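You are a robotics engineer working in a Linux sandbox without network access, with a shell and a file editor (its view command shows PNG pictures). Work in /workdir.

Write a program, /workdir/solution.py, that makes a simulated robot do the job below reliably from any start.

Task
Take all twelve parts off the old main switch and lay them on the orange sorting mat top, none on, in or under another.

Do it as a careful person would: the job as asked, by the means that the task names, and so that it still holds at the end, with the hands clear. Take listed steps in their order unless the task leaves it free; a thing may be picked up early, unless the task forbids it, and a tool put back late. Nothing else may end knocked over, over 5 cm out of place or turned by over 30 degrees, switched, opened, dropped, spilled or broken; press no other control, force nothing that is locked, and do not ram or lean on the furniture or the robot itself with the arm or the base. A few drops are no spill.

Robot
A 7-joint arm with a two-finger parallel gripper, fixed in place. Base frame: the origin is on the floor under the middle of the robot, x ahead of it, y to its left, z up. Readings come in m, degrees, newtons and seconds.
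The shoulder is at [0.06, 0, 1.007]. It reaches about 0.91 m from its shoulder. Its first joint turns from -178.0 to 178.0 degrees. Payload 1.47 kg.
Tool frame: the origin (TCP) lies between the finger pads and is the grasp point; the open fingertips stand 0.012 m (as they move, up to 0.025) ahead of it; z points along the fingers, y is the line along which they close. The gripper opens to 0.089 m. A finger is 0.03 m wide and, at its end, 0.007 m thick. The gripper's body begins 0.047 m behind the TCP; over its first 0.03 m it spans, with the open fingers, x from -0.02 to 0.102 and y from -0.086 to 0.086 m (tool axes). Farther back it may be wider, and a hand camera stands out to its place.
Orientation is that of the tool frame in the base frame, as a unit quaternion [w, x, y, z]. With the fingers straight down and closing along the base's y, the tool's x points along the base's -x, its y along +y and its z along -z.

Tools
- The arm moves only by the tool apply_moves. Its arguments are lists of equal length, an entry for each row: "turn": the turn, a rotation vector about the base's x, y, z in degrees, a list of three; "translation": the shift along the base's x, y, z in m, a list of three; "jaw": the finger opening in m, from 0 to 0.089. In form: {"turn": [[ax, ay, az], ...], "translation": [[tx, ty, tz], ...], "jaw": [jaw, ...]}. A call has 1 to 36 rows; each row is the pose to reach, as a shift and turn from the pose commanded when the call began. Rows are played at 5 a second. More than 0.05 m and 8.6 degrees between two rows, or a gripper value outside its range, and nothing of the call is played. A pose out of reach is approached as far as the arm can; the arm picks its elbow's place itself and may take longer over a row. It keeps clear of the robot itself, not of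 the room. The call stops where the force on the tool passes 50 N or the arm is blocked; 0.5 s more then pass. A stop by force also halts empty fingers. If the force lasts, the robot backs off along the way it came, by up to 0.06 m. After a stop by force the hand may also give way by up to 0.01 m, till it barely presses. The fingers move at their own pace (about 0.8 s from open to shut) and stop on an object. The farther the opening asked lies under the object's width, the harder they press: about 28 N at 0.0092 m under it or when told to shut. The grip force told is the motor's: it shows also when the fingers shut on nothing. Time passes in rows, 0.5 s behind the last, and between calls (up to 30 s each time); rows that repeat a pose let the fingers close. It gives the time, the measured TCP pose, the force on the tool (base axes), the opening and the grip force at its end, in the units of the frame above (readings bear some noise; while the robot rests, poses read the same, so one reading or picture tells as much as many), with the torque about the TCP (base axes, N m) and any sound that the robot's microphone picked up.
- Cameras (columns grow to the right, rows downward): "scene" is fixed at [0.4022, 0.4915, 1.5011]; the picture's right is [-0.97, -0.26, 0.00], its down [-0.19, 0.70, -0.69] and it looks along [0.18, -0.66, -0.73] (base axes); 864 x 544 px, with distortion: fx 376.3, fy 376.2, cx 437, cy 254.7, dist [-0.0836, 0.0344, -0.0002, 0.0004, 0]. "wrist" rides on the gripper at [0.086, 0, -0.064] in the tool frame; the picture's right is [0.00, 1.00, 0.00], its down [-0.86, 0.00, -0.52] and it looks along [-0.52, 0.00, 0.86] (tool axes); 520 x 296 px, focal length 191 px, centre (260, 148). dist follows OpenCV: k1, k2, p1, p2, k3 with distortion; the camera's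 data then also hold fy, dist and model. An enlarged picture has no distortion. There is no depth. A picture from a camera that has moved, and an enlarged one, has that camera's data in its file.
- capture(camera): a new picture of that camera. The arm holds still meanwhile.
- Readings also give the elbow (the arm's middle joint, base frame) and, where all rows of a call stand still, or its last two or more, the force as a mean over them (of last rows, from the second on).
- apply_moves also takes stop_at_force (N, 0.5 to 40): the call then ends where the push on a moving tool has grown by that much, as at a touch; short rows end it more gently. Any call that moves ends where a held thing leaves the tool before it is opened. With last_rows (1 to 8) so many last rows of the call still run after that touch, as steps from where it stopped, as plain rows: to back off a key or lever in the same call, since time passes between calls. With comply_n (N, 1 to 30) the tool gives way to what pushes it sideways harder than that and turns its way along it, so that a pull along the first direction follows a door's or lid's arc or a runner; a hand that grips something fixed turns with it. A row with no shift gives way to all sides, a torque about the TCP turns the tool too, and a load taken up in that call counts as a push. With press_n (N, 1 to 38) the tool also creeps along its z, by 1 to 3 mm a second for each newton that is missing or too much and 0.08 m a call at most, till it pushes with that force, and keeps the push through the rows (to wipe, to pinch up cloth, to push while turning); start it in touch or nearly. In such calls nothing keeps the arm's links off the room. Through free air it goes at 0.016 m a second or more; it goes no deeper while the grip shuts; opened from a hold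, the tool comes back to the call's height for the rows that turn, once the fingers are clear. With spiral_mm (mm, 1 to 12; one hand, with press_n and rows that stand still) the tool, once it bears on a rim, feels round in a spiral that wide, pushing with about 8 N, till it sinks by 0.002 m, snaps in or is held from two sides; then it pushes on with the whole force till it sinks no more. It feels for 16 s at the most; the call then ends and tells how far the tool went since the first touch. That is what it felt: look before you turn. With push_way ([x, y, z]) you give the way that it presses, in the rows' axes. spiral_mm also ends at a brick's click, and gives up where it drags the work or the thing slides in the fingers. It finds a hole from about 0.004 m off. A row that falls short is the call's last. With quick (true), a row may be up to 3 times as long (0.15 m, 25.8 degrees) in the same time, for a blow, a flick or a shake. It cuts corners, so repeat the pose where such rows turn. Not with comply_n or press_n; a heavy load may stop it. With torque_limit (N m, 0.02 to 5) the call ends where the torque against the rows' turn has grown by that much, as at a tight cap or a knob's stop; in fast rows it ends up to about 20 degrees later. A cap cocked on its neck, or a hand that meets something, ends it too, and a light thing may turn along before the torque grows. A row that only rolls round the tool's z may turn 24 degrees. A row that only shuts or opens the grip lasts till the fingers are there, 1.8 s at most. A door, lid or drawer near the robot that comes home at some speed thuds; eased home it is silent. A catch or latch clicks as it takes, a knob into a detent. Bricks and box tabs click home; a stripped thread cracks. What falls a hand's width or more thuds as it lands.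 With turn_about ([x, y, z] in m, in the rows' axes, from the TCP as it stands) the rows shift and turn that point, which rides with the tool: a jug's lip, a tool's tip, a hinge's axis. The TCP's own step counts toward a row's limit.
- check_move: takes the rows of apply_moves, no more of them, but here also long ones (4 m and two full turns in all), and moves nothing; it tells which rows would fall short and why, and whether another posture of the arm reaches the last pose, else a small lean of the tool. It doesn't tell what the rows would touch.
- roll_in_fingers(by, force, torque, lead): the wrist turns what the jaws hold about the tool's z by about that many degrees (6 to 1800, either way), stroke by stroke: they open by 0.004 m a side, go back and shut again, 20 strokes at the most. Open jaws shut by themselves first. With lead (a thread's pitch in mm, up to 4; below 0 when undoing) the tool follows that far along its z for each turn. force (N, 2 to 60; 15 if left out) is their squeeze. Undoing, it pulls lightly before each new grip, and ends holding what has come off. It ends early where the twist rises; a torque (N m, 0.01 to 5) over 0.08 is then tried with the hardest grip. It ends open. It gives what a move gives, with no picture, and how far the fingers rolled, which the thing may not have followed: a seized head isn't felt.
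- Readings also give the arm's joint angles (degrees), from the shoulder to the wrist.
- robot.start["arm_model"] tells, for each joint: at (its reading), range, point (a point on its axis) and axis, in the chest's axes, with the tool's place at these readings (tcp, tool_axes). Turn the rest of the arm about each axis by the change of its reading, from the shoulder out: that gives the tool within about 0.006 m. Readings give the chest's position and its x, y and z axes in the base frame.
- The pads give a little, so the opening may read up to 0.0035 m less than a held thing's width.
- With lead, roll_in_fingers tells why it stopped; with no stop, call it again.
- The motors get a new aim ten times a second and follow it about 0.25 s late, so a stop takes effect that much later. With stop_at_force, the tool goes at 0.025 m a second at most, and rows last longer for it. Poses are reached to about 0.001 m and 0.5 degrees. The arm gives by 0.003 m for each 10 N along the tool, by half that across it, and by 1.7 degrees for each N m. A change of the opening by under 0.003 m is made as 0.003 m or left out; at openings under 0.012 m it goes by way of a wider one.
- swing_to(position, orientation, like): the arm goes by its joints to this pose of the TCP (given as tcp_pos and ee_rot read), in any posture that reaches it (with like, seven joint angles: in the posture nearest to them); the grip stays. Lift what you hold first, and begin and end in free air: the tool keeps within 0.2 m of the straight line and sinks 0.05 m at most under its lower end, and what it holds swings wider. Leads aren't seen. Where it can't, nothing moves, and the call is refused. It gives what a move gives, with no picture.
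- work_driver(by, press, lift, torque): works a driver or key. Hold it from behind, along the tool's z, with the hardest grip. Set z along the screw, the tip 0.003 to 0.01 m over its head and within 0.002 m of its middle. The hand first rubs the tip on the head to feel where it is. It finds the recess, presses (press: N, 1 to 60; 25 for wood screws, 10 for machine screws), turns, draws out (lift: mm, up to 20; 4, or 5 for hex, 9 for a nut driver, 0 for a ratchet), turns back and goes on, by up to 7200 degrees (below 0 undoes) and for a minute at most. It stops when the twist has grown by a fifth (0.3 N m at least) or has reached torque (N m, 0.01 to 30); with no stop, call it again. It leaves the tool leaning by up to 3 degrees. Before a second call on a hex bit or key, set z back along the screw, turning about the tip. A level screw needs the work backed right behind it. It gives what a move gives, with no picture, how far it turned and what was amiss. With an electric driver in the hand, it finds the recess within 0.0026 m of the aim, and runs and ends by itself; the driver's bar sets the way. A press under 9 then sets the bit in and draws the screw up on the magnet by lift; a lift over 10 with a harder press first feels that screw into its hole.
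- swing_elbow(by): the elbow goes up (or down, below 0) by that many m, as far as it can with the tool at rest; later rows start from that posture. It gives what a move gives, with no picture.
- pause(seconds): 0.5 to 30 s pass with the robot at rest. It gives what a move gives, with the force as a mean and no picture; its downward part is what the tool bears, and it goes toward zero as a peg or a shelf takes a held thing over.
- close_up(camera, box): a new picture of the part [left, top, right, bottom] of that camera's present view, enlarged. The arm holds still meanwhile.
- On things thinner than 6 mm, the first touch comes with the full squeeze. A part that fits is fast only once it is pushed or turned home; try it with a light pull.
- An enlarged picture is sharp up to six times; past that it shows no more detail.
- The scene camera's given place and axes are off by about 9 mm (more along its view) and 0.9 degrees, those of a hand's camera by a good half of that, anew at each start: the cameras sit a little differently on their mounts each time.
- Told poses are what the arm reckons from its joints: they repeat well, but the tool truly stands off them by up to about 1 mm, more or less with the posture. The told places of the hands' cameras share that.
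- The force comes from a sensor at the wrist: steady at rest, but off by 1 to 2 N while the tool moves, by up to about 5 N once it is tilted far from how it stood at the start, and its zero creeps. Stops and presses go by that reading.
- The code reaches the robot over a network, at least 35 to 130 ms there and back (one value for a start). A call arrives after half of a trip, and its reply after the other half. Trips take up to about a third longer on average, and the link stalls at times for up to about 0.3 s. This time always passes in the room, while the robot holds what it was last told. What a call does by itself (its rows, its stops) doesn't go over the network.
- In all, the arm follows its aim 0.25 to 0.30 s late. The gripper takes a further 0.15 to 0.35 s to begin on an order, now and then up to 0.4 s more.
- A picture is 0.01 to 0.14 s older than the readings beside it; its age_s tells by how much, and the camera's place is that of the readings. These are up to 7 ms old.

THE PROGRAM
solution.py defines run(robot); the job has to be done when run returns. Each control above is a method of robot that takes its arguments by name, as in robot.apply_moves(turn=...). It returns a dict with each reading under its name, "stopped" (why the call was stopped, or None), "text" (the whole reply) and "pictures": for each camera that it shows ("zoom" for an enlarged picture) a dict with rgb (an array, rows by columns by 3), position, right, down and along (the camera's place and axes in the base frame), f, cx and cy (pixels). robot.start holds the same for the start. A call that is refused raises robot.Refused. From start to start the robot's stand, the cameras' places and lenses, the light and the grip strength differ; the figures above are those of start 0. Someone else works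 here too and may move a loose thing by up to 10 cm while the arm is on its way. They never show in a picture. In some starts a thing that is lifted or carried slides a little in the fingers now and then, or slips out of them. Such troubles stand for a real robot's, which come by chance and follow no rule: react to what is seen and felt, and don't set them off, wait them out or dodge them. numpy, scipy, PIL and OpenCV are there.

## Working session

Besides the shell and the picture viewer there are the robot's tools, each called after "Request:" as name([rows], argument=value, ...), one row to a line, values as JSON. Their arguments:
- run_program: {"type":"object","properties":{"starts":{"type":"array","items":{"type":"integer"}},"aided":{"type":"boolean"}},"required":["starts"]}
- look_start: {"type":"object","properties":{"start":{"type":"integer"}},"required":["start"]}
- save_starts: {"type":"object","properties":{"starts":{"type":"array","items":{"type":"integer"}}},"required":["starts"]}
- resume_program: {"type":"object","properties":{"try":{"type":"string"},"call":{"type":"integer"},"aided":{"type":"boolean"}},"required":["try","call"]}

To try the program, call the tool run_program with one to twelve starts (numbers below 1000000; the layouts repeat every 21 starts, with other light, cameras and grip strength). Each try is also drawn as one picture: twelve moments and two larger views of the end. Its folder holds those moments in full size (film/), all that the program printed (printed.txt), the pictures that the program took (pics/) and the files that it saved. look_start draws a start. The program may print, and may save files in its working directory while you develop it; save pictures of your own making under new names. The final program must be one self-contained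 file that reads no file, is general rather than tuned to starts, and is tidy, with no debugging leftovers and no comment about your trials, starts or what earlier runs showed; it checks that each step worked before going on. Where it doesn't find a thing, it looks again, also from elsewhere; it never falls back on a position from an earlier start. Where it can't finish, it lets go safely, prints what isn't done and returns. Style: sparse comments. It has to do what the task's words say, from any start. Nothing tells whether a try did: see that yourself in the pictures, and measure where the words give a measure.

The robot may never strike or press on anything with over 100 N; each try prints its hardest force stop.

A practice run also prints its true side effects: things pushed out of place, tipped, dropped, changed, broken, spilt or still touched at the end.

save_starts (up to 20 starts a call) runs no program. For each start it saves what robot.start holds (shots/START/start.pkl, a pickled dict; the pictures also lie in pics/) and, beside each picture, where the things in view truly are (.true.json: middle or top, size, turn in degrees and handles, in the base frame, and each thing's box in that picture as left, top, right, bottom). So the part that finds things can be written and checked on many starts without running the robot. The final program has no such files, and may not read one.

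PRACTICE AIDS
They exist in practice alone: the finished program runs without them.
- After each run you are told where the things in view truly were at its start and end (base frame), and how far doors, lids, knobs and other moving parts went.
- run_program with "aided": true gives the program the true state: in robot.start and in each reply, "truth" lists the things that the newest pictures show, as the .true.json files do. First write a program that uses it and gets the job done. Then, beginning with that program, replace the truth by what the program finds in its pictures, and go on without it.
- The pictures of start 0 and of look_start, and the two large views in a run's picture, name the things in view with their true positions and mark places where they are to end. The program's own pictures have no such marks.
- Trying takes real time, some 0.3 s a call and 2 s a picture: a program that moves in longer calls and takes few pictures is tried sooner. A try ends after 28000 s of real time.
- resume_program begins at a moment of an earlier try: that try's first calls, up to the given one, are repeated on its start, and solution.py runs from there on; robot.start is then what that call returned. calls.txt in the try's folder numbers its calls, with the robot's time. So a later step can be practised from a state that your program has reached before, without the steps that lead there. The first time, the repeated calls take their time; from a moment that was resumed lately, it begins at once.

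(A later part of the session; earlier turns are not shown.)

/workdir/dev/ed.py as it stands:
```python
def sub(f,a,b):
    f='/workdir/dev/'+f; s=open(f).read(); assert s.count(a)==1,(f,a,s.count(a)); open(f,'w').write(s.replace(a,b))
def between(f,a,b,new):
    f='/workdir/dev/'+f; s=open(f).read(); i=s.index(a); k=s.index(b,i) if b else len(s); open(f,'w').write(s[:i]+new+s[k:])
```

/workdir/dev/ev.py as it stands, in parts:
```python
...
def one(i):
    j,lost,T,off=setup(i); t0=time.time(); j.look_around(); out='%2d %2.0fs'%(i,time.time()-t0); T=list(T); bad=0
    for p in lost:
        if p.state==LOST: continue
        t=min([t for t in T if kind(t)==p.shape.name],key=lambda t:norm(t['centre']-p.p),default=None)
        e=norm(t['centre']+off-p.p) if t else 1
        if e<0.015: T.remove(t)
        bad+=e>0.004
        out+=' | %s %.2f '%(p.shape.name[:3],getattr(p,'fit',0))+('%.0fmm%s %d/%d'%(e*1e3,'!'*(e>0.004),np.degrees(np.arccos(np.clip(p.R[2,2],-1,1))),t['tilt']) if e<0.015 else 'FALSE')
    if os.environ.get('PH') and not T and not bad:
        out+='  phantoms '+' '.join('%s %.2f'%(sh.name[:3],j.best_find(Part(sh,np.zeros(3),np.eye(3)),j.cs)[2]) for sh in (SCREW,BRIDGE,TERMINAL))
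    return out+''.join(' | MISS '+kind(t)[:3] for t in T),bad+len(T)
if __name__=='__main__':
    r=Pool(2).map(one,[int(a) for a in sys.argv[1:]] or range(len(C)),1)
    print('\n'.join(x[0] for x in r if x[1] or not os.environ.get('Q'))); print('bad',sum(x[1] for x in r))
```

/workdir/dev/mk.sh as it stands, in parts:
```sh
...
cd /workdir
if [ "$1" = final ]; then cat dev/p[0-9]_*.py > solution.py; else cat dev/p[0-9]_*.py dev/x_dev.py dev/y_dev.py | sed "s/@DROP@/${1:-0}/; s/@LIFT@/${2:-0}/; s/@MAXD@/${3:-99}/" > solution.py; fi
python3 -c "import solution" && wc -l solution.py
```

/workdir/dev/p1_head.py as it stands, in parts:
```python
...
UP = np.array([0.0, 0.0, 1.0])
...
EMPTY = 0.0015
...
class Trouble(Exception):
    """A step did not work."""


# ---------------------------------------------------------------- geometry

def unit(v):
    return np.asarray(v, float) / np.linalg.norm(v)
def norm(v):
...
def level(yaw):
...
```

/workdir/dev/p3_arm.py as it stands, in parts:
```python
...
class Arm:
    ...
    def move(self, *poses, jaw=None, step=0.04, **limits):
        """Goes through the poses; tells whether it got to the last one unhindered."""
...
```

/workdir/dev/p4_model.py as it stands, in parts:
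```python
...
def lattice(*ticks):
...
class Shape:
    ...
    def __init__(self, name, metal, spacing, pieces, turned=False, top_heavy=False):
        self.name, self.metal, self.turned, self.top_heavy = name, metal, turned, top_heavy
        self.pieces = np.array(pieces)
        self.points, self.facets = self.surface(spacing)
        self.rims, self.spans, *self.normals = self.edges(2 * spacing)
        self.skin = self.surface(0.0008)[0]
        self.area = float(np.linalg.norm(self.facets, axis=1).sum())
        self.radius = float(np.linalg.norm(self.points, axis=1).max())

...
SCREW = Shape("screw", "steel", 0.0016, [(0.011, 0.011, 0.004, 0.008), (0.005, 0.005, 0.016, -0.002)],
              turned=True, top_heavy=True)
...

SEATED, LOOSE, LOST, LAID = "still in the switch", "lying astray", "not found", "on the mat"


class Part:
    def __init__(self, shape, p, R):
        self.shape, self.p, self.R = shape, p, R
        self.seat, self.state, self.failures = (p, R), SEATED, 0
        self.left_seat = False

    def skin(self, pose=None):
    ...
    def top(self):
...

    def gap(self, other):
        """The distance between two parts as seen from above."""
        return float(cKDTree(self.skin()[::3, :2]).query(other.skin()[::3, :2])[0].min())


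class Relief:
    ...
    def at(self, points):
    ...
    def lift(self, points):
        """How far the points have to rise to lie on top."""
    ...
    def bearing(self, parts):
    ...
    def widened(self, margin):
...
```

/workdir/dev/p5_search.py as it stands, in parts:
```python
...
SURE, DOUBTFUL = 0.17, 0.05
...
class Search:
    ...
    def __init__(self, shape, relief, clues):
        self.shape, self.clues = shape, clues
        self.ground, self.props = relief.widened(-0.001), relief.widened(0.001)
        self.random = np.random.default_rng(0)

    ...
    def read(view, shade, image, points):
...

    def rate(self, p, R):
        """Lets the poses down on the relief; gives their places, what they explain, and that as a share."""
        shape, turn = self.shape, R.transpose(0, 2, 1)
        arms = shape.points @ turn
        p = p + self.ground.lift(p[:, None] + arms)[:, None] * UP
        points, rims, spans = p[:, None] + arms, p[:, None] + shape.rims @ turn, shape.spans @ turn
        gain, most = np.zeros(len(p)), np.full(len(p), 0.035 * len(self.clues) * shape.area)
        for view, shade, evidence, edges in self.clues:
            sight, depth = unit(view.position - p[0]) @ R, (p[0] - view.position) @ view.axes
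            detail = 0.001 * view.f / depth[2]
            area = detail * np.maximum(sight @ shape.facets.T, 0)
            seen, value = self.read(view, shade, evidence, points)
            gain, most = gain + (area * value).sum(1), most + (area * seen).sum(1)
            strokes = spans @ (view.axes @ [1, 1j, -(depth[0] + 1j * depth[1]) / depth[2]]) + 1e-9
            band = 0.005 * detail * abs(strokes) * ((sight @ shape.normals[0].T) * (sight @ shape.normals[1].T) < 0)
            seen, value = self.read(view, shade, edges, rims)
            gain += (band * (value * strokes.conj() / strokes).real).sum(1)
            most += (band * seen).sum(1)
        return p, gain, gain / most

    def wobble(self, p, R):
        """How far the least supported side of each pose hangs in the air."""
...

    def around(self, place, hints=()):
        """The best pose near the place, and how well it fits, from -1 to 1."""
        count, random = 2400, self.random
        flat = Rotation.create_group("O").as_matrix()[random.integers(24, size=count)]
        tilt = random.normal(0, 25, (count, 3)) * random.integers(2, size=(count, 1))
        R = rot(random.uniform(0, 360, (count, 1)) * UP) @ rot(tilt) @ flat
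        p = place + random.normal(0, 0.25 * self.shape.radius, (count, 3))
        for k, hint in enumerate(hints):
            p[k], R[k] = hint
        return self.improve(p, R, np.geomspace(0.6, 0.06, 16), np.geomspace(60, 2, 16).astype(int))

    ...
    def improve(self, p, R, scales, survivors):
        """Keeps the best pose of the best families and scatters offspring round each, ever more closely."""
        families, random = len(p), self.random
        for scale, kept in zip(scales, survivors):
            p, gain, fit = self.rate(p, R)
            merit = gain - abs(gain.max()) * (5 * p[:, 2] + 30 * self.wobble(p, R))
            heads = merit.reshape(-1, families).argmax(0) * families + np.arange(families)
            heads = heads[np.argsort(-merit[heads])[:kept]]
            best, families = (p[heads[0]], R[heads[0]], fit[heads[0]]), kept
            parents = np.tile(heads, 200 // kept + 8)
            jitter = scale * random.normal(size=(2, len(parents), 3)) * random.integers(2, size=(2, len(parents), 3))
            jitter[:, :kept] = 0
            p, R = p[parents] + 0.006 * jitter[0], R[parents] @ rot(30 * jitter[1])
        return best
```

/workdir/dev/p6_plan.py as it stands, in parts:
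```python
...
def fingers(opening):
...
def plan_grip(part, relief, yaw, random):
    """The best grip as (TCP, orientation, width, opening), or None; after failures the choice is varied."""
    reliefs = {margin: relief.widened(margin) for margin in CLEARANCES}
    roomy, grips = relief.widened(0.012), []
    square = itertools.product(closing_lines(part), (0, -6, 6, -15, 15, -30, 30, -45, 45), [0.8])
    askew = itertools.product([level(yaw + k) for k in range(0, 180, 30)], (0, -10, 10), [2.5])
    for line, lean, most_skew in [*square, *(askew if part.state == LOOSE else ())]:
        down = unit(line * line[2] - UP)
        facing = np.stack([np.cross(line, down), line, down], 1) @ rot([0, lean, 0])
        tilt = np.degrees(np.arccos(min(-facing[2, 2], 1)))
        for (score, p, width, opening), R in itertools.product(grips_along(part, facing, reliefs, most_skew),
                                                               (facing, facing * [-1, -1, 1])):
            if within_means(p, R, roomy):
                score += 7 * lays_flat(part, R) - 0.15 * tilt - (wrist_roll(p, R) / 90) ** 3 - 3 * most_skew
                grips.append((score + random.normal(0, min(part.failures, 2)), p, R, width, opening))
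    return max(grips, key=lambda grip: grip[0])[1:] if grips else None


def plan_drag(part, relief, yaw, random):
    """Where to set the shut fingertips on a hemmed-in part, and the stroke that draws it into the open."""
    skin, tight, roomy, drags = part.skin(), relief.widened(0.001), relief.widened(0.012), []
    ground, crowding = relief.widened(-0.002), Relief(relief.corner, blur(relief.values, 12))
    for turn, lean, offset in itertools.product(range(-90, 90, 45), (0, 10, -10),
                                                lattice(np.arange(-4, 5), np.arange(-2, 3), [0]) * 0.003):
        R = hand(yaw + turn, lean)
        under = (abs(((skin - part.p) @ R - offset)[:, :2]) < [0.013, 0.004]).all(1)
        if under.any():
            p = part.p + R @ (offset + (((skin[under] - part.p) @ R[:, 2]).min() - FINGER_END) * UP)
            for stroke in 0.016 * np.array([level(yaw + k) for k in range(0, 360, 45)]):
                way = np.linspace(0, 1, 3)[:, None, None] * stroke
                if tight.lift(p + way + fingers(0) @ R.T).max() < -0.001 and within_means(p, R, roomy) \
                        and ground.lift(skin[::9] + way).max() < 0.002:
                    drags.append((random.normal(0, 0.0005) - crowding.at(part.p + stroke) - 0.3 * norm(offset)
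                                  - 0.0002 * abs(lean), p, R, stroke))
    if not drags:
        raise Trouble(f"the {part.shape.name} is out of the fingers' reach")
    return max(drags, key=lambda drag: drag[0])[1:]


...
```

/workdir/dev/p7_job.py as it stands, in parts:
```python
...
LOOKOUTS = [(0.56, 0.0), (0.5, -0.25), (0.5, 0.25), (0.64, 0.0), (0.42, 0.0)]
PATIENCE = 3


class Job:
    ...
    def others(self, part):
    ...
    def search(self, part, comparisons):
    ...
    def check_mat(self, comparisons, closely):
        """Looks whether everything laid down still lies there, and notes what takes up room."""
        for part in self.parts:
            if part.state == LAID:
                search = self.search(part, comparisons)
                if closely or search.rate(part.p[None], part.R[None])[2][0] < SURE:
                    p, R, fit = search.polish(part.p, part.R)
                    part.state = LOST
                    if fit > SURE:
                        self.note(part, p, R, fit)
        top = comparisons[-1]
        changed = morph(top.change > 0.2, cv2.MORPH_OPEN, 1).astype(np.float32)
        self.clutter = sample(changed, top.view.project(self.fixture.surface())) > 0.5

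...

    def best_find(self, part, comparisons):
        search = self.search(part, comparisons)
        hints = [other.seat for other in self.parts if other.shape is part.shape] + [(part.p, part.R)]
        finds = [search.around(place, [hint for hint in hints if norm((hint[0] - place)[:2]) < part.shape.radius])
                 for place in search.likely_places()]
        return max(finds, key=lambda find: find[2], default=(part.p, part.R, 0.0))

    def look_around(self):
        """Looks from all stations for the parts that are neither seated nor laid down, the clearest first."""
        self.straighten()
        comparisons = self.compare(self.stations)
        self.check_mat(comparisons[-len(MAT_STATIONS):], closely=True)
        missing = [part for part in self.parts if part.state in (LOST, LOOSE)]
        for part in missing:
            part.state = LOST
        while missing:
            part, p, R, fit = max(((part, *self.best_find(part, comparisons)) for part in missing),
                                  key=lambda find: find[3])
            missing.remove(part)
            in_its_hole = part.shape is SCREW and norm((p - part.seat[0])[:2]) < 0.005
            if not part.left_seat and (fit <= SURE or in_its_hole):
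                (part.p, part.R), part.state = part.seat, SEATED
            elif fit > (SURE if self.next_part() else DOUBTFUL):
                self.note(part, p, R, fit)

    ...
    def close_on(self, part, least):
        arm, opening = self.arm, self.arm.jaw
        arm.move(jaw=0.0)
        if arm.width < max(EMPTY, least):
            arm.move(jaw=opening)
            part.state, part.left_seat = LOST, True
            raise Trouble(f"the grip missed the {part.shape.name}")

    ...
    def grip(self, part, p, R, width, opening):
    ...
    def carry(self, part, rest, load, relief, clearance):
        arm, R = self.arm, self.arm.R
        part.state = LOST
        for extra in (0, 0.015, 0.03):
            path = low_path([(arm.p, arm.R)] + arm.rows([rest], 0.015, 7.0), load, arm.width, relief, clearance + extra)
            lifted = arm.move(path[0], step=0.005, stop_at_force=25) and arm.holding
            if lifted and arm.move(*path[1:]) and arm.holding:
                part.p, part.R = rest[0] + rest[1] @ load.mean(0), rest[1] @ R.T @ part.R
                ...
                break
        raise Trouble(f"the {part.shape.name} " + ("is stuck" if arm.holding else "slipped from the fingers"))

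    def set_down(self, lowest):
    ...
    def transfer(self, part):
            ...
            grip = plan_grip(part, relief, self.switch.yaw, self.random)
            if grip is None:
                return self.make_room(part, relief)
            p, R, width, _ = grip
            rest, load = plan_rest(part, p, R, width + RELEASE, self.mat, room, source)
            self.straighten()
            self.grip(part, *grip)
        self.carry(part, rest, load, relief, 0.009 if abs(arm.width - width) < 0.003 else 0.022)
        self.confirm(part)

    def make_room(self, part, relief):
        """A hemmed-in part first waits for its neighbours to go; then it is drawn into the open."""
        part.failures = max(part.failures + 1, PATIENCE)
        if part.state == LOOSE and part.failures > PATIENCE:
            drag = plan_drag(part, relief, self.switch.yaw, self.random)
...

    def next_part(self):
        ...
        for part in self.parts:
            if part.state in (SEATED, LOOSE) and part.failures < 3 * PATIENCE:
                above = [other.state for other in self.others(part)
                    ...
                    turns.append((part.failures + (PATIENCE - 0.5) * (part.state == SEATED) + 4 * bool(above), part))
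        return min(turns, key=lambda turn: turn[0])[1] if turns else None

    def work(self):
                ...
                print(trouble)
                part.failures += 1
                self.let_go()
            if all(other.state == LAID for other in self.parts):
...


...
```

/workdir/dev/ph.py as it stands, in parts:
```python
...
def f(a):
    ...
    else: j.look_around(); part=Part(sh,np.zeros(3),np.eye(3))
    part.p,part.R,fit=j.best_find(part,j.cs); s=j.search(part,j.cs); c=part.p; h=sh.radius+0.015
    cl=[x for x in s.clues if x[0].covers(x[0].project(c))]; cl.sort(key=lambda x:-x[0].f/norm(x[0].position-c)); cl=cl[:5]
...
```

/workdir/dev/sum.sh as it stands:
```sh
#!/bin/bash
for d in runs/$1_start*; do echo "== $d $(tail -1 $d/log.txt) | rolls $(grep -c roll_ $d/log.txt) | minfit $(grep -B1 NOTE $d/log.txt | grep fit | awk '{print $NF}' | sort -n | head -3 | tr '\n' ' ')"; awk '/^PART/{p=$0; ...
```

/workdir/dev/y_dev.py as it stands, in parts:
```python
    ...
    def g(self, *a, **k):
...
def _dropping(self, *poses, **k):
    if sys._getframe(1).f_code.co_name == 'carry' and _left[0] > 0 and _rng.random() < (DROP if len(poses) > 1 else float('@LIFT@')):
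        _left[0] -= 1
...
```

Request:
run_program(starts=[8,2,5,7], aided=true)

```text
start 8: the program crashed; ended at 270 s after 48 calls; force stops 0; side effects: none; picture: runs/017_start8/film.png
truly, at the start (base frame, m): orange sorting mat top top [0.565, -0.185, 0.754], turned -90.0 degrees; steel strap middle [0.58, 0.1, 0.81], turned -90.0 degrees; brass terminal middle [0.553, 0.13, 0.781], turned -90.0 degrees; brass terminal middle [0.553, 0.1, 0.781], turned -90.0 degrees; brass terminal middle [0.553, 0.07, 0.781], turned -90.0 degrees; brass terminal middle [0.607, 0.13, 0.781], turned -90.0 degrees; brass terminal middle [0.607, 0.1, 0.781], turned -90.0 degrees; brass terminal middle [0.607, 0.07, 0.781], turned -90.0 degrees; copper bridge middle [0.58, 0.13, 0.788], turned -90.0 degrees; copper bridge middle [0.58, 0.1, 0.788], turned -90.0 degrees; copper bridge middle [0.58, 0.07, 0.788], turned -90.0 degrees; strap screw middle [0.58, 0.153, 0.808], turned -90.0 degrees; strap screw middle [0.58, 0.047, 0.808], turned -90.0 degrees; yellow cross screwdriver middle [0.583, 0.276, 0.862], turned -109.0 degrees
truly, at the end (base frame, m): orange sorting mat top top [0.565, -0.185, 0.754], turned -90.0 degrees; steel strap middle [0.58, 0.1, 0.81], turned -90.0 degrees; brass terminal middle [0.553, 0.13, 0.781], turned -90.0 degrees; brass terminal middle [0.553, 0.1, 0.781], turned -90.0 degrees; brass terminal middle [0.553, 0.07, 0.781], turned -90.0 degrees; brass terminal middle [0.607, 0.13, 0.781], turned -90.0 degrees; brass terminal middle [0.607, 0.1, 0.781], turned -90.0 degrees; brass terminal middle [0.607, 0.07, 0.781], turned -90.0 degrees; copper bridge middle [0.58, 0.13, 0.788], turned -90.0 degrees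; copper bridge middle [0.58, 0.1, 0.788], turned -90.0 degrees; copper bridge middle [0.58, 0.07, 0.788], turned -90.0 degrees; strap screw middle [0.58, 0.153, 0.808], turned -90.0 degrees; strap screw middle [0.58, 0.047, 0.814], turned -98.0 degrees; yellow cross screwdriver middle [0.583, 0.276, 0.862], turned -109.0 degrees; wire brush middle [0.87, -0.1, 0.77], turned -20.0 degrees
Traceback (most recent call last):
  File "solution.py", line 1238, in run
    try: _run(_Spy(robot))
         ~~~~^^^^^^^^^^^^^
  File "solution.py", line 1202, in run
    job.work()
    ~~~~~~~~^^
  File "solution.py", line 1188, in work
    self.transfer(part)
    ~~~~~~~~~~~~~^^^^^^
  File "solution.py", line 1249, in move
    r = f(self, *a, **k)
  File "solution.py", line 1157, in transfer
    self.carry(part, rest, load, relief, 0.009 if abs(arm.width - width) < 0.003 else 0.022)
    ~~~~~~~~~~^^^^^^^^^^^^^^^^^^^^^^^^^^^^^^^^^^^^^^^^^^^^^^^^^^^^^^^^^^^^^^^^^^^^^^^^^^^^^^
  File "solution.py", line 1121, in carry
    arm.move()
    ~~~~~~~~^^
  File "solution.py", line 1278, in move
    else: n = int(_rng.integers(0, min(len(poses), 18)))
                  ~~~~~~~~~~~~~^^^^^^^^^^^^^^^^^^^^^^^^
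  File "numpy/random/_generator.pyx", line 677, in numpy.random._generator.Generator.integers
  File "numpy/random/_bounded_integers.pyx", line 1334, in numpy.random._bounded_integers._rand_int64
ValueError: high <= 0

start 2: the program ran to its end; ended at 1513 s after 584 calls; force stops 0; side effects: none; picture: runs/017_start2/film.png
truly, at the start (base frame, m): orange sorting mat top top [0.665, -0.185, 0.754], turned -90.0 degrees; steel strap middle [0.68, 0.1, 0.81], turned -90.0 degrees; brass terminal middle [0.653, 0.13, 0.781], turned -90.0 degrees; brass terminal middle [0.653, 0.1, 0.781], turned -90.0 degrees; brass terminal middle [0.653, 0.07, 0.781], turned -90.0 degrees; brass terminal middle [0.707, 0.13, 0.781], turned -90.0 degrees; brass terminal middle [0.707, 0.1, 0.781], turned -90.0 degrees; brass terminal middle [0.707, 0.07, 0.781], turned -90.0 degrees; copper bridge middle [0.68, 0.13, 0.788], turned -90.0 degrees; copper bridge middle [0.68, 0.1, 0.788], turned -90.0 degrees; copper bridge middle [0.68, 0.07, 0.788], turned -90.0 degrees; strap screw middle [0.68, 0.153, 0.808], turned -90.0 degrees; strap screw middle [0.68, 0.047, 0.808], turned -90.0 degrees; yellow cross screwdriver middle [0.683, 0.276, 0.862], turned -109.0 degrees
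truly, at the end (base frame, m): orange sorting mat top top [0.665, -0.185, 0.754], turned -90.0 degrees; steel strap middle [0.709, -0.255, 0.758], turned -90.0 degrees; brass terminal middle [0.571, -0.196, 0.765], turned -90.0 degrees; brass terminal middle [0.662, -0.14, 0.765], turned -90.0 degrees; brass terminal middle [0.745, -0.099, 0.765], turned -90.0 degrees; brass terminal middle [0.607, -0.13, 0.765], turned -90.0 degrees; brass terminal middle [0.679, -0.087, 0.765], turned -90.0 degrees; brass terminal middle [0.643, -0.188, 0.765], turned -90.0 degrees; copper bridge middle [0.637, -0.246, 0.76], turned -91.0 degrees; copper bridge middle [0.745, -0.156, 0.76], turned -90.0 degrees; copper bridge middle [0.601, -0.306, 0.76], turned -90.0 degrees; strap screw middle [0.616, -0.076, 0.758], turned -2.0 degrees; strap screw middle [0.75, -0.304, 0.758], turned -179.0 degrees

start 5: the program ran to its end; ended at 1063 s after 352 calls; force stops 0; side effects: none; picture: runs/017_start5/film.png
truly, at the start (base frame, m): orange sorting mat top top [0.665, -0.285, 0.754], turned -90.0 degrees; steel strap middle [0.68, 0.0, 0.81], turned -90.0 degrees; brass terminal middle [0.653, 0.03, 0.781], turned -90.0 degrees; brass terminal middle [0.653, 0.0, 0.781], turned -90.0 degrees; brass terminal middle [0.653, -0.03, 0.781], turned -90.0 degrees; brass terminal middle [0.707, 0.03, 0.781], turned -90.0 degrees; brass terminal middle [0.707, 0.0, 0.781], turned -90.0 degrees; brass terminal middle [0.707, -0.03, 0.781], turned -90.0 degrees; copper bridge middle [0.68, 0.03, 0.788], turned -90.0 degrees; copper bridge middle [0.68, 0.0, 0.788], turned -90.0 degrees; copper bridge middle [0.68, -0.03, 0.788], turned -90.0 degrees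; strap screw middle [0.68, 0.053, 0.808], turned -90.0 degrees
truly, at the end (base frame, m): orange sorting mat top top [0.665, -0.285, 0.754], turned -90.0 degrees; steel strap middle [0.686, -0.355, 0.758], turned -90.0 degrees; brass terminal middle [0.609, -0.241, 0.765], turned -89.0 degrees; brass terminal middle [0.662, -0.248, 0.765], turned -90.0 degrees; brass terminal middle [0.619, -0.344, 0.765], turned -90.0 degrees; brass terminal middle [0.608, -0.175, 0.765], turned -89.0 degrees; brass terminal middle [0.661, -0.199, 0.765], turned -90.0 degrees; brass terminal middle [0.619, -0.301, 0.765], turned -90.0 degrees; copper bridge middle [0.746, -0.201, 0.76], turned -89.0 degrees; copper bridge middle [0.745, -0.268, 0.76], turned -89.0 degrees; copper bridge middle [0.614, -0.402, 0.76], turned -90.0 degrees; strap screw middle [0.729, -0.402, 0.758], turned 177.0 degrees; strap screw middle [0.746, -0.348, 0.758], turned -169.0 degrees

start 7: the program crashed; ended at 949 s after 344 calls; force stops 0; side effects: none; picture: runs/017_start7/film.png
truly, at the start (base frame, m): orange sorting mat top top [0.715, -0.285, 0.754], turned -90.0 degrees; steel strap middle [0.73, 0.0, 0.81], turned -90.0 degrees; brass terminal middle [0.703, 0.03, 0.781], turned -90.0 degrees; brass terminal middle [0.703, 0.0, 0.781], turned -90.0 degrees; brass terminal middle [0.703, -0.03, 0.781], turned -90.0 degrees; brass terminal middle [0.757, 0.03, 0.781], turned -90.0 degrees; brass terminal middle [0.757, 0.0, 0.781], turned -90.0 degrees; brass terminal middle [0.757, -0.03, 0.781], turned -90.0 degrees; copper bridge middle [0.73, 0.03, 0.788], turned -90.0 degrees; copper bridge middle [0.73, 0.0, 0.788], turned -90.0 degrees; copper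 bridge middle [0.73, -0.03, 0.788], turned -90.0 degrees; strap screw middle [0.73, 0.053, 0.808], turned -90.0 degrees; strap screw middle [0.73, -0.053, 0.808], turned -90.0 degrees
truly, at the end (base frame, m): orange sorting mat top top [0.715, -0.285, 0.754], turned -90.0 degrees; steel strap middle [0.637, -0.011, 0.754], turned -99.0 degrees; brass terminal middle [0.703, 0.03, 0.781], turned -90.0 degrees; brass terminal middle [0.703, 0.0, 0.781], turned -90.0 degrees; brass terminal middle [0.703, -0.03, 0.781], turned -90.0 degrees; brass terminal middle [0.757, 0.03, 0.781], turned -90.0 degrees; brass terminal middle [0.757, 0.0, 0.781], turned -90.0 degrees; brass terminal middle [0.757, -0.03, 0.781], turned -90.0 degrees; copper bridge middle [0.73, 0.03, 0.788], turned -90.0 degrees; copper bridge middle [0.73, 0.0, 0.788], turned -90.0 degrees; copper bridge middle [0.73, -0.03, 0.796], turned -88.0 degrees; strap screw middle [0.728, -0.405, 0.758], turned 179.0 degrees; strap screw middle [0.801, -0.392, 0.758], turned -93.0 degrees; yellow cross screwdriver middle [0.733, 0.176, 0.862], turned -109.0 degrees; wire brush middle [1.02, -0.2, 0.77], turned -20.0 degrees
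Traceback (most recent call last):
  File "solution.py", line 1238, in run
    try: _run(_Spy(robot))
         ~~~~^^^^^^^^^^^^^
  File "solution.py", line 1202, in run
    job.work()
    ~~~~~~~~^^
  File "solution.py", line 1188, in work
    self.transfer(part)
    ~~~~~~~~~~~~~^^^^^^
  File "solution.py", line 1249, in move
    r = f(self, *a, **k)
  File "solution.py", line 1157, in transfer
    self.carry(part, rest, load, relief, 0.009 if abs(arm.width - width) < 0.003 else 0.022)
    ~~~~~~~~~~^^^^^^^^^^^^^^^^^^^^^^^^^^^^^^^^^^^^^^^^^^^^^^^^^^^^^^^^^^^^^^^^^^^^^^^^^^^^^^
  File "solution.py", line 1121, in carry
    arm.move()
    ~~~~~~~~^^
  File "solution.py", line 1278, in move
    else: n = int(_rng.integers(0, min(len(poses), 18)))
                  ~~~~~~~~~~~~~^^^^^^^^^^^^^^^^^^^^^^^^
  File "numpy/random/_generator.pyx", line 677, in numpy.random._generator.Generator.integers
  File "numpy/random/_bounded_integers.pyx", line 1334, in numpy.random._bounded_integers._rand_int64
ValueError: high <= 0
```

```bash
cd /workdir && python3 - <<'E'
import sys; sys.path.insert(0,'dev')
from ed import *
sub('y_dev.py',"== 'carry' and _left","== 'carry' and poses and _left")
E
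cat > dev/lg.sh <<'E'
#!/bin/bash
# lg.sh run from to : compact calls
awk -v a=$2 -v b=$3 '/^#/{n=substr($1,2)+0} n>=a&&n<=b' runs/$1/log.txt | grep -v -E 'travel<comp|straighten|^  fit' | sed 's/<transfer<work//; s/ apply//; s/stop_at_force/s/; s/: the force.*//; s/array//' | ( [ -n "$4" ] && cat || sed 's/ J \[[^]]*\]//' ) | cut -c1-170
E
chmod +x dev/lg.sh; dev/sum.sh 017 | sed "s/array//; s/still in the switch/seated/; s/lying astray/astray/; s/ from the fingers//; s/'err', //" | grep -v LOOK | awk '/^PART|^==/{printf "\n%s",$0;next}{printf " | %s",$0}' | cut -c1-330
```

```text
== runs/017_start2 All twelve parts lie on the mat. | rolls 7 | minfit 0) 0) 0) 
PART 1 screw seated 0 | DROP at row 12 of 41 | the screw slipped
PART 1 screw astray 1 | DROP at row 1 of 13 | the screw slipped
PART 1 screw astray 2 | DROP at row 5 of 13 | the screw slipped
PART 2 strap seated 0 | DROP at row 0 of 2 | the strap slipped
PART 2 strap astray 1
PART 3 bridge seated 0
PART 4 bridge seated 0
PART 5 bridge seated 0 | DROP at row 5 of 9 | the bridge slipped
PART 5 bridge astray 1
PART 6 terminal seated 0
PART 7 terminal seated 0
PART 8 terminal seated 0
PART 9 terminal seated 0
PART 10 terminal seated 0
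PART 11 terminal seated 0
PART 1 screw astray 3
== runs/017_start5 All twelve parts lie on the mat. | rolls 7 | minfit -0.01 0) 0) 
PART 0 screw seated 0 | DROP at row 0 of 3 | the screw slipped
PART 0 screw seated 1
PART 2 strap seated 0 | DROP at row 2 of 24 | the strap slipped
PART 2 strap astray 1
PART 4 bridge seated 0 | DROP at row 0 of 7 | the bridge slipped
PART 4 bridge astray 1
PART 5 bridge seated 0 | DROP at row 1 of 9 | the bridge slipped
PART 5 bridge astray 1
PART 6 terminal seated 0 | DROP at row 5 of 10 | the terminal slipped
PART 6 terminal astray 1
== runs/017_start7 ValueError: high <= 0 | rolls 6 | minfit 0) 0) 0) 
PART 2 strap seated 0 | DROP at row 1 of 2 | the strap slipped
PART 2 strap astray 1 | DROP at row 1 of 2 | the strap slipped
PART 2 strap astray 2 | DROP at row 1 of 3 | the strap slipped
PART 2 strap astray 3 | DROP at row 1 of 3 | the strap slipped
PART 2 strap astray 4 | the grip missed the strap
PART 2 strap astray 5 | the grip missed the strap
PART 2 strap astray 6 | the grip missed the strap
PART 3 bridge seated 0 | the grip missed the bridge
PART 3 bridge astray 1 | the grip missed the bridge
PART 3 bridge astray 2 | Traceback (most recent call last): |   File "solution.py", line 1238, in run |     try: _run(_Spy(robot)) |          ~~~~^^^^^^^^^^^^^ |   File "solution.py", line 1202, in run |     job.work() |     ~~~~~~~~^^ |   File "solution.py", line 1188, in work |     self.transfer(part) |     ~~~~~~~~~~~~~^^^^^^
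== runs/017_start8 ValueError: high <= 0 | rolls 3 | minfit 
PART 0 screw seated 0 | DROP at row 0 of 2 | Traceback (most recent call last): |   File "solution.py", line 1238, in run |     try: _run(_Spy(robot)) |          ~~~~^^^^^^^^^^^^^ |   File "solution.py", line 1202, in run |     job.work() |     ~~~~~~~~^^ |   File "solution.py", line 1188, in work |     self.transfer(part) |    
```

```bash
cd /workdir && dev/lg.sh 017_start7 180 345 | sed 's/ F \[/ [/' | head -70
```

```text
NOTE 2 strap lying astray [ 0.7092 -0.0004  0.8046] fit 0.29 tilt 52 ('err', ([-1., -0.,  1.]), 50)
PART 2 strap lying astray 4
#201 travel<approach<grip  t687 [0.7108, -0.0026, 0.8514] [-0.4, 0.1, 0.1] w 0.0168 0.0  
#202 feel_down<grip {'s': 4} t689 [0.7115, -0.0025, 0.8347] [-0.3, 0.2, 0.3] w 0.0168 0.1  
#203 close_on<grip  t690 [0.7115, -0.0025, 0.8347] [0.0, -0.2, 0.4] w 0.0 21.9  
#204 close_on<grip  t692 [0.7115, -0.0025, 0.8347] [-0.1, 0.0, 0.5] w 0.0168 0.0  
the grip missed the strap
LOOK 204
NOTE 2 strap lying astray [0.7078 0.0002 0.8033] fit 0.56 tilt 32 ('err', ([-2.,  0.,  4.]), 0)
PART 2 strap lying astray 5
#229 travel<approach<grip  t730 [0.6783, -0.0093, 0.8492] [-0.6, 0.7, 0.7] w 0.0236 0.1  
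#230 feel_down<grip {'s': 4} t733 [0.6939, -0.0085, 0.8257] [-0.7, 0.3, 1.0] w 0.0236 0.1  
#231 close_on<grip  t734 [0.6944, -0.0085, 0.8268] [0.3, 0.3, 3.1] w 0.0 21.5  ['heard: pop']
#232 close_on<grip  t736 [0.6943, -0.0084, 0.8266] [-0.3, 0.6, 3.1] w 0.0236 0.1  
the grip missed the strap
LOOK 232
NOTE 2 strap lying astray [ 0.7076 -0.0001  0.8037] fit 0.57 tilt 30 ('err', ([-1., -0.,  5.]), 0)
PART 2 strap lying astray 6
#257 travel<approach<grip  t774 [0.6811, -0.0004, 0.8501] [-0.8, 0.7, 0.8] w 0.0236 0.0  
#258 feel_down<grip {'s': 4} t777 [0.6951, -0.0002, 0.8255] [-0.7, 0.6, 0.7] w 0.0236 0.1  
#259 close_on<grip  t779 [0.6953, -0.0005, 0.8263] [0.3, 0.3, 2.4] w 0.0 21.6  ['heard: pop, pop']
#260 close_on<grip  t780 [0.695, -0.0004, 0.8263] [-0.7, 0.4, 3.5] w 0.0236 0.1  
the grip missed the strap
LOOK 260
NOTE 2 strap lying astray [0.7091 0.0007 0.8006] fit 0.59 tilt 4 ('err', ([-1.,  1.,  1.]), 0)
PART 3 bridge still in the switch 0
#285 travel<approach<grip  t818 [0.7289, -0.0317, 0.832] [-0.3, -0.3, -0.1] w 0.0768 0.1  
#286 feel_down<grip {'s': 4} t820 [0.7291, -0.0311, 0.8136] [-0.1, 0.2, 0.2] w 0.0768 0.2  
#287 close_on<grip  t822 [0.7229, -0.0309, 0.8192] [-25.0, 1.0, 15.3] w 0.0396 25.1  
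#288 close_on<grip  t825 [0.7226, -0.0309, 0.8192] [-0.3, 0.3, 0.2] w 0.0772 0.0  
the grip missed the bridge
LOOK 288
NOTE 2 strap lying astray [0.7091 0.0004 0.8001] fit 0.57 tilt 3 ('err', ([-1.,  0.,  0.]), 0)
NOTE 3 bridge lying astray [ 0.7312 -0.0302  0.7954] fit 0.24 tilt 14 ('err', ([ 1., -0.,  7.]), 0)
PART 3 bridge lying astray 1
#313 travel<approach<grip  t879 [0.7231, -0.0299, 0.85] [-0.1, 0.0, 0.2] w 0.058 0.2  
#314 feel_down<grip {'s': 4} t881 [0.7239, -0.0301, 0.8292] [-0.1, 0.3, 0.4] w 0.058 0.1  
#315 close_on<grip  t883 [0.7238, -0.0301, 0.8297] [-1.1, 0.1, 2.6] w 0.0 20.5  
#316 close_on<grip  t885 [0.7235, -0.0302, 0.8293] [-0.1, 0.3, 0.1] w 0.058 0.0  
the grip missed the bridge
LOOK 316
NOTE 2 strap lying astray [0.7091 0.0004 0.7998] fit 0.57 tilt 1 ('err', ([-1.,  0., -0.]), 0)
NOTE 3 bridge lying astray [ 0.7303 -0.0304  0.7962] fit 0.23 tilt 14 ('err', ([ 0., -0.,  8.]), 0)
PART 3 bridge lying astray 2
#341 travel<approach<grip  t938 [0.7218, -0.0294, 0.8509] [-0.2, 0.4, 0.6] w 0.052 0.1  
#342 feel_down<grip {'s': 4} t941 [0.7225, -0.0308, 0.8241] [-0.1, 0.3, 0.2] w 0.052 0.1  
#343 close_on<grip  t946 [0.7224, -0.0308, 0.8245] [-2.7, -0.3, 0.9] w 0.0396 27.3  ['heard: pop']
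#344 carry {'s': 25} t949 [0.7227, -0.0302, 0.8759] [-0.3, 0.2, 0.1] w 0.0 21.6  
Traceback (most recent call last):
  File "solution.py", line 1238, in run
    try: _run(_Spy(robot))
         ~~~~^^^^^^^^^^^^^
  File "solution.py", line 1202, in run
    job.work()
    ~~~~~~~~^^
  File "solution.py", line 1188, in work
    self.transfer(part)
    ~~~~~~~~~~~~~^^^^^^
  File "solution.py", line 1249, in move
    r = f(self, *a, **k)
  File "solution.py", line 1157, in transfer
    self.carry(part, rest, load, relief, 0.009 if abs(arm.width - width) < 0.003 else 0.022)
    ~~~~~~~~~~^^^^^^^^^^^^^^^^^^^^^^^^^^^^^^^^^^^^^^^^^^^^^^^^^^^^^^^^^^^^^^^^^^^^^^^^^^^^^^
  File "solution.py", line 1121, in carry
    arm.move()
    ~~~~~~~~^^
  File "solution.py", line 1278, in move
    else: n = int(_rng.integers(0, min(len(poses), 18)))
                  ~~~~~~~~~~~~~^^^^^^^^^^^^^^^^^^^^^^^^
  File "numpy/random/_generator.pyx", line 677, in numpy.random._generator.Generator.integers
```

```bash
cd /workdir && python3 - <<'E'
import sys; sys.path.insert(0,'dev')
from ed import *
sub('p5_search.py','relief.widened(-0.001), relief.widened(0.001)','relief.widened(-0.002), relief.widened(0.001)')
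between('p5_search.py','    def rate(self','        gain, most = np.zeros','''    def settle(self, p, R):
        """Lets the poses down on the relief; gives their places and how far their least supported side hangs."""
        arms = self.shape.points @ R.transpose(0, 2, 1)
        points = p[:, None] + arms
        gaps = points[..., 2] - self.props.at(points)
        rise = np.clip(0, self.ground.lift(points) - 0.0005, -gaps.min(1))[:, None]
        gaps, arms = np.maximum(gaps + rise, 0), arms - arms.mean(1, keepdims=True)
        wobbles = [np.where(arms @ level(yaw) > 0.002, gaps, 0.01).min(1) for yaw in range(0, 360, 45)]
        return p + rise * UP, np.max(wobbles, 0)

    def rate(self, p, R):
        """How much of the evidence each pose explains, and that as a share of what it could."""
        shape, turn = self.shape, R.transpose(0, 2, 1)
        points, rims, spans = p[:, None] + shape.points @ turn, p[:, None] + shape.rims @ turn, shape.spans @ turn
''')
between('p5_search.py','        return p, gain, gain / most','    def around(','''        return gain, gain / most

    def fit(self, p, R):
        return self.rate(p[None], R[None])[1][0]

''')
sub('p5_search.py','''            p, gain, fit = self.rate(p, R)
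            merit = gain - abs(gain.max()) * (5 * p[:, 2] + 30 * self.wobble(p, R))
''','''            p, wobble = self.settle(p, R)
            gain, fit = self.rate(p, R)
            merit = gain - abs(gain.max()) * (5 * p[:, 2] + 30 * wobble)
''')
sub('p7_job.py','search.rate(part.p[None], part.R[None])[2][0]','search.fit(part.p, part.R)')
sub('p7_job.py','''        return max(finds, key=lambda find: find[2], default=(part.p, part.R, 0.0))
''','''        p, R, fit = max(finds, key=lambda find: find[2], default=(part.p, part.R, 0.0))
        in_its_hole = part.shape is SCREW and norm((p - part.seat[0])[:2]) < 0.005
        seated = not part.left_seat and (fit <= SURE or in_its_hole or search.fit(*part.seat) > 0.9 * fit)
        return p, R, fit, seated
''')
sub('p7_job.py','''    def best_find(self, part, comparisons):
''','''    def best_find(self, part, comparisons):
        """The likeliest pose, its fit, and whether the part is rather still in its seat."""
''')
sub('p7_job.py','''            part, p, R, fit = max(((part, *self.best_find(part, comparisons)) for part in missing),
                                  key=lambda find: find[3])
            missing.remove(part)
            in_its_hole = part.shape is SCREW and norm((p - part.seat[0])[:2]) < 0.005
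            if not part.left_seat and (fit <= SURE or in_its_hole):
''','''            part, p, R, fit, seated = max(((part, *self.best_find(part, comparisons)) for part in missing),
                                          key=lambda find: find[3])
            missing.remove(part)
            if seated:
''')
sub('p7_job.py','''        if arm.width < max(EMPTY, least):
            arm.move(jaw=opening)
            part.state, part.left_seat = LOST, True
''','''        if arm.width < max(EMPTY, least):
            part.state, part.left_seat = LOST, part.left_seat or not arm.holding
            arm.move(jaw=opening)
''')
sub('p4_model.py','''        self.seat, self.state, self.failures = (p, R), SEATED, 0
        self.left_seat = False
''','''        self.seat, self.state, self.left_seat = (p, R), SEATED, False
        self.failures = self.vain_grips = 0
''')
sub('p6_plan.py','''                grips.append((score + random.normal(0, min(part.failures, 2)), p, R, width, opening))
''','''                if score > 4 - part.failures:
                    grips.append((score + random.normal(0, min(part.failures, 2)), p, R, width, opening))
''')
sub('p6_plan.py','or None; after failures the choice is varied."""','or None; failures make it less choosy."""')
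sub('p7_job.py','''            if grip is None:
                return self.make_room(part, relief)
''','''            if grip is None or part.vain_grips >= 2:
                return self.make_room(part, relief)
''')
sub('p7_job.py','''            self.grip(part, *grip)
''','''            part.vain_grips += 1
            self.grip(part, *grip)
''')
sub('p7_job.py','''        part.failures = max(part.failures + 1, PATIENCE)
''','''        part.failures, part.vain_grips = max(part.failures + 1, PATIENCE), part.vain_grips * (part.failures <= PATIENCE - 1)
''')
E
grep -n "def make_room" -A9 dev/p7_job.py
```

```text
306:    def make_room(self, part, relief):
307-        """A hemmed-in part first waits for its neighbours to go; then it is drawn into the open."""
308-        part.failures, part.vain_grips = max(part.failures + 1, PATIENCE), part.vain_grips * (part.failures <= PATIENCE - 1)
309-        if part.state == LOOSE and part.failures > PATIENCE:
310-            drag = plan_drag(part, relief, self.switch.yaw, self.random)
311-            self.straighten()
312-            self.drag(part, *drag)
313-
314-    def next_part(self):
315-        """Strays first, then the switch from the top down; what keeps failing has to wait."""
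```

```bash
cd /workdir && python3 - <<'E'
import sys; sys.path.insert(0,'dev')
from ed import *
sub('p4_model.py','        self.failures = self.vain_grips = 0\n','        self.failures, self.drag_at = 0, PATIENCE + 1\n')
sub('p7_job.py','PATIENCE = 3\n','')
sub('p4_model.py','''"not found", "on the mat"
''','''"not found", "on the mat"
PATIENCE = 3
''')
sub('p4_model.py','''    def gap(self, other):''','''    def lies_on(self, other):
        core = other.p + other.shape.core @ other.R.T
        return self.top() > other.top() and cKDTree(self.skin()[::3, :2]).query(core[:, :2])[0].min() < 0.0005

    def gap(self, other):''')
sub('p4_model.py','''        self.area = float''','''        self.core = np.concatenate([lattice(*[np.linspace(-1, 1, 9) * max(s / 2 - 0.0025, 0) for s in size]) + z * UP
                                    for *size, z in pieces])
        self.area = float''')
sub('p7_job.py','part.vain_grips >= 2','part.failures >= part.drag_at')
sub('p7_job.py','            part.vain_grips += 1\n','')
sub('p7_job.py','''        part.failures, part.vain_grips = max(part.failures + 1, PATIENCE), part.vain_grips * (part.failures <= PATIENCE - 1)
''','''        part.failures = max(part.failures + 1, PATIENCE)
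        part.drag_at = part.failures + 2
''')
between('p7_job.py','            if part.state in (SEATED, LOOSE) and','        return min(turns','''            if part.state in (SEATED, LOOSE) and part.failures < 4 * PATIENCE:
                above = [other.state for other in self.others(part) if other.lies_on(part)]
                if part.state == LOOSE or SEATED not in above:
                    turns.append((part.failures / PATIENCE + 0.9 * (part.state == SEATED) + 2 * bool(above), part))
''')
sub('p7_job.py','''        raise Trouble(f"the {part.shape.name} " + ("is stuck" if arm.holding else "slipped from the fingers"))
''','''        if arm.holding:
            raise Trouble(f"the {part.shape.name} is stuck")
        raise Slip(f"the {part.shape.name} slipped from the fingers")
''')
sub('p7_job.py','                part.failures += 1\n','                part.failures += 0.5 if isinstance(trouble, Slip) else 1\n')
sub('p1_head.py','''    """A step did not work."""
''','''    """A step did not work."""


class Slip(Trouble):
    """A part left the fingers."""
''')
sub('p6_plan.py','0.016 * np.array','0.012 * np.array')
sub('ev.py',"j.cs)[2])","j.cs)[2])")
sub('ph.py',"part.p,part.R,fit=j.best_find","part.p,part.R,fit,_=j.best_find")
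# offline: fits + grips + drags
sub('ev.py',"        bad+=e>0.004\n","""        bad+=e>0.004
        if os.environ.get('G') and p.state==LOOSE:
            rl=j.fixture.bearing(j.others(p)); p.failures=0; t1=time.time(); g=plan_grip(p,rl,0,j.random)
            out+=' [grip %s %.0fs]'%(g and 'w%.0f o%.0f lean%.0f'%(g[2]*1e3,g[3]*1e3,np.degrees(np.arccos(min(1,-g[1][2,2])))),time.time()-t1)
            if g is None:
                try: t1=time.time(); d=plan_drag(p,rl,0,j.random); out+=' [drag %s %.0fs]'%((d[2]*1e3).round(),time.time()-t1)
                except Trouble: out+=' [no drag]'
""")
E
cp dev/cases.pkl dev/cases13.pkl; python3 dev/cases.py '017_*' 2>&1 | tr -d "'" | cut -c1-110; export OMP_NUM_THREADS=1 OPENBLAS_NUM_THREADS=1; G=1 python3 dev/ev.py
```

```text
0 017_start2/look081 [scr] [(scr, 0.76, 0)]
1 017_start2/look173 [scr, str] [(scr, 0.76, 0), (str, 0.81, 0)]
2 017_start2/look306 [scr, bri] [(scr, 0.76, 0), (bri, 0.789, 0)]
3 017_start5/look049 [scr] [(scr, 0.814, 0)]
4 017_start5/look121 [str] [(str, 0.81, 0)]
5 017_start5/look173 [bri] [(bri, 0.788, 0)]
6 017_start5/look215 [bri] [(bri, 0.789, 0)]
7 017_start5/look257 [ter] [(ter, 0.782, 0)]
8 017_start7/look086 [str] [(str, 0.81, 0)]
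9 017_start7/look116 [str] [(str, 0.81, 0)]
10 017_start7/look176 [str] [(str, 0.804, 50)]
11 017_start7/look204 [str] [(str, 0.799, 0)]
12 017_start7/look232 [str] [(str, 0.799, 0)]
13 017_start7/look288 [str, bri] [(bri, 0.788, 0), (str, 0.8, 0)]
 0 17s [grip w11 o18 lean6 2s] | scr 0.45 1mm 1/0
 1 41s [grip w11 o18 lean0 2s] | scr 0.44 1mm 1/0 [grip w16 o27 lean0 2s] | str 0.54 2mm 0/0
 2 28s [grip w11 o18 lean0 2s] | scr 0.44 2mm 1/0 [grip w24 o31 lean0 2s] | bri 0.33 1mm 2/0
 3 16s | MISS scr
 4  9s [grip w16 o27 lean0 1s] | str 0.56 2mm 0/0
 5  7s [grip w24 o35 lean0 2s] | bri 0.33 1mm 0/0
 6  7s [grip w24 o31 lean0 2s] | bri 0.34 1mm 3/0
 7 10s [grip w17 o24 lean0 2s] | ter 0.50 1mm 176/0
 8  6s [grip w16 o27 lean0 2s] | str 0.58 1mm 179/0
 9  6s [grip w18 o29 lean0 3s] | str 0.58 4mm 38/0
10 10s [grip w6 o17 lean0 2s] | str 0.28 1mm 51/50
11  6s [grip w16 o27 lean20 2s] | str 0.54 4mm! 20/0
12  6s [grip w6 o17 lean0 1s] | str 0.58 5mm! 40/0
13 16s [grip w6 o13 lean0 1s] | str 0.58 4mm 40/0 [grip w47 o54 lean0 3s] | bri 0.23 9mm! 18/0
bad 4
```

```bash
cd /workdir && export OMP_NUM_THREADS=1 OPENBLAS_NUM_THREADS=1; sed -i 's/h=sh.radius+0.015/h=min(sh.radius+0.015,0.04)/' dev/ph.py; python3 dev/ph.py 9:str:t 10:str:t 12:str:t 0:scr:t
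```

```text
9:str:t [-0.0093 -0.0011  0.0628] 0.58 n=5
10:str:t [-0.0199 -0.0002  0.0538] 0.28 n=5
12:str:t [-0.0211  0.0007  0.053 ] 0.58 n=5
0:scr:t [ 0.0037 -0.0893  0.0101] 0.45 n=5
```

View /workdir/m.png

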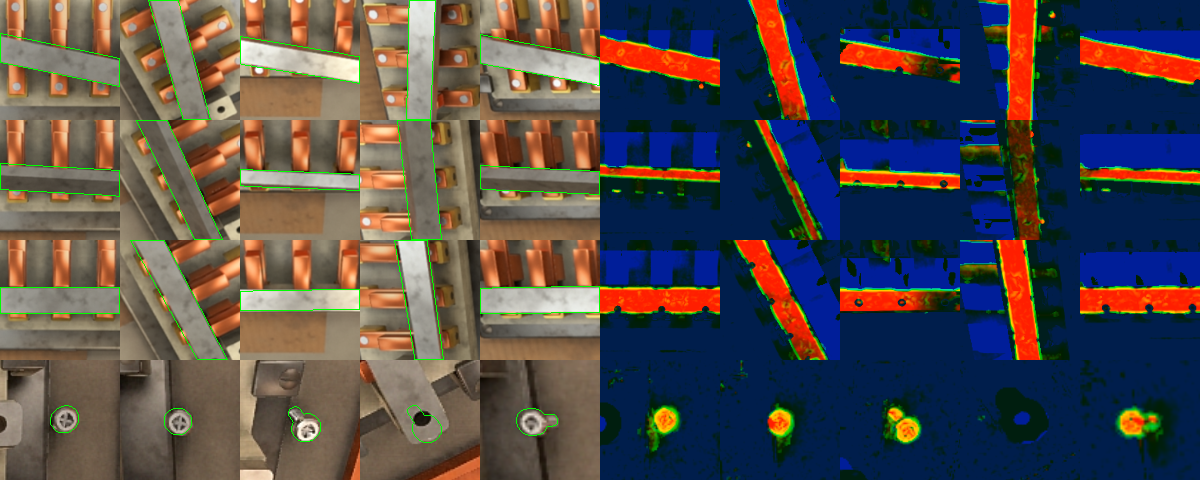

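```bash
cd /workdir && python3 - <<'E'
import sys; sys.path.insert(0,'dev')
from ed import *
between('p5_search.py','        gain, most = np.zeros','        return gain, gain / most','''        # Upright faces mirror their surroundings, so they tell less.
        trust = 0.5 + 0.5 * R[:, 2] @ shape.facets.T / np.linalg.norm(shape.facets, axis=1).clip(1e-12)
        sharp = (shape.normals[0] * shape.normals[1]).sum(1) < 1e-9
        gain, most = np.zeros(len(p)), np.full(len(p), 0.035 * len(self.clues) * shape.area)
        for view, shade, evidence, edges in self.clues:
            sight, depth = unit(view.position - p[0]) @ R, (p[0] - view.position) @ view.axes
            detail = 0.001 * view.f / depth[2]
            area = detail * trust * np.maximum(sight @ shape.facets.T, 0)
            seen, value = self.read(view, shade, evidence, points)
            gain, most = gain + (area * value).sum(1), most + (area * seen).sum(1)
            strokes = spans @ (view.axes @ [1, 1j, -(depth[0] + 1j * depth[1]) / depth[2]]) + 1e-9
            one, other = (sight @ normals.T > 0 for normals in shape.normals)
            band = 0.005 * detail * abs(strokes) * ((one ^ other) + 0.6 * (one & other & sharp))
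            seen, value = self.read(view, shade, edges, rims)
            gain += (band * (value * strokes.conj() / strokes).real).sum(1)
            most += (band * seen).sum(1)
''')
E
export OMP_NUM_THREADS=1 OPENBLAS_NUM_THREADS=1; G=1 python3 dev/ev.py 0 2 3 6 7 9 10 11 12 13; CASES=dev/cases13.pkl G=1 python3 dev/ev.py 1 7 9 13 15 16 17 18 19 31 34 35 36 38 42 45
```

```text
 0 16s [grip w11 o18 lean0 2s] | scr 0.45 1mm 0/0
 2 28s [grip w11 o18 lean0 2s] | scr 0.44 2mm 1/0 [grip w24 o31 lean0 2s] | bri 0.35 1mm 2/0
 3 17s | MISS scr
 6  7s [grip w24 o31 lean0 2s] | bri 0.35 1mm 1/0
 7 13s [grip w16 o23 lean0 1s] | ter 0.55 1mm 177/0
 9  6s [grip w16 o27 lean0 2s] | str 0.60 1mm 3/0
10 10s [grip w6 o17 lean0 2s] | str 0.29 3mm 48/50
11  6s [grip None 2s] [drag [-12.   0.   0.] 1s] | str 0.61 1mm 177/0
12  6s [grip None 1s] [drag [-12.   0.   0.] 1s] | str 0.61 1mm 1/0
13 15s [grip None 2s] [no drag] | str 0.59 1mm 1/0 [grip w47 o52 lean0 2s] | bri 0.23 7mm! 12/0
bad 2
 1 39s [grip w4 o11 lean6 0s] | scr 0.22 1mm 82/79 | bri 0.30 1mm 0/0
 7 44s [grip w11 o18 lean0 1s] | scr 0.23 1mm 79/79 [grip w22 o33 lean0 1s] | ter 0.53 0mm 88/90
 9 47s [grip w11 o18 lean0 1s] | scr 0.23 1mm 76/79 [grip w22 o29 lean0 1s] | ter 0.65 0mm 91/90
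13 16s [grip w24 o31 lean0 2s] | bri 0.28 1mm 1/0
15 21s [grip w46 o57 lean0 2s] | bri 0.44 1mm 28/27
16 22s [grip w67 o78 lean0 2s] | bri 0.50 1mm 59/56
17 18s | scr 0.35 1mm 79/79
18 17s [grip w5 o16 lean15 1s] | scr 0.29 2mm 80/79
19 43s [grip w5 o16 lean6 1s] | scr 0.28 2mm 78/79 [grip w17 o28 lean0 1s] | bri 0.34 1mm 85/87
31 36s [grip w18 o29 lean0 3s] | bri 0.08 FALSE | ter 0.65 1mm 90/90 | MISS bri
34  6s [grip w9 o20 lean6 3s] | bri 0.59 1mm 180/180
35 20s [grip w5 o16 lean0 2s] | bri 0.50 1mm 69/67
36 21s [grip None 1s] [drag [12.  0.  0.] 1s] | bri 0.51 1mm 87/87
38 44s [grip w66 o73 lean0 1s] | bri 0.54 1mm 88/87 [grip w14 o25 lean0 1s] | ter 0.59 1mm 89/90
42 17s | scr 0.32 3mm 80/79
45 12s [grip w14 o25 lean0 1s] | ter 0.39 2mm 178/0
bad 2
```

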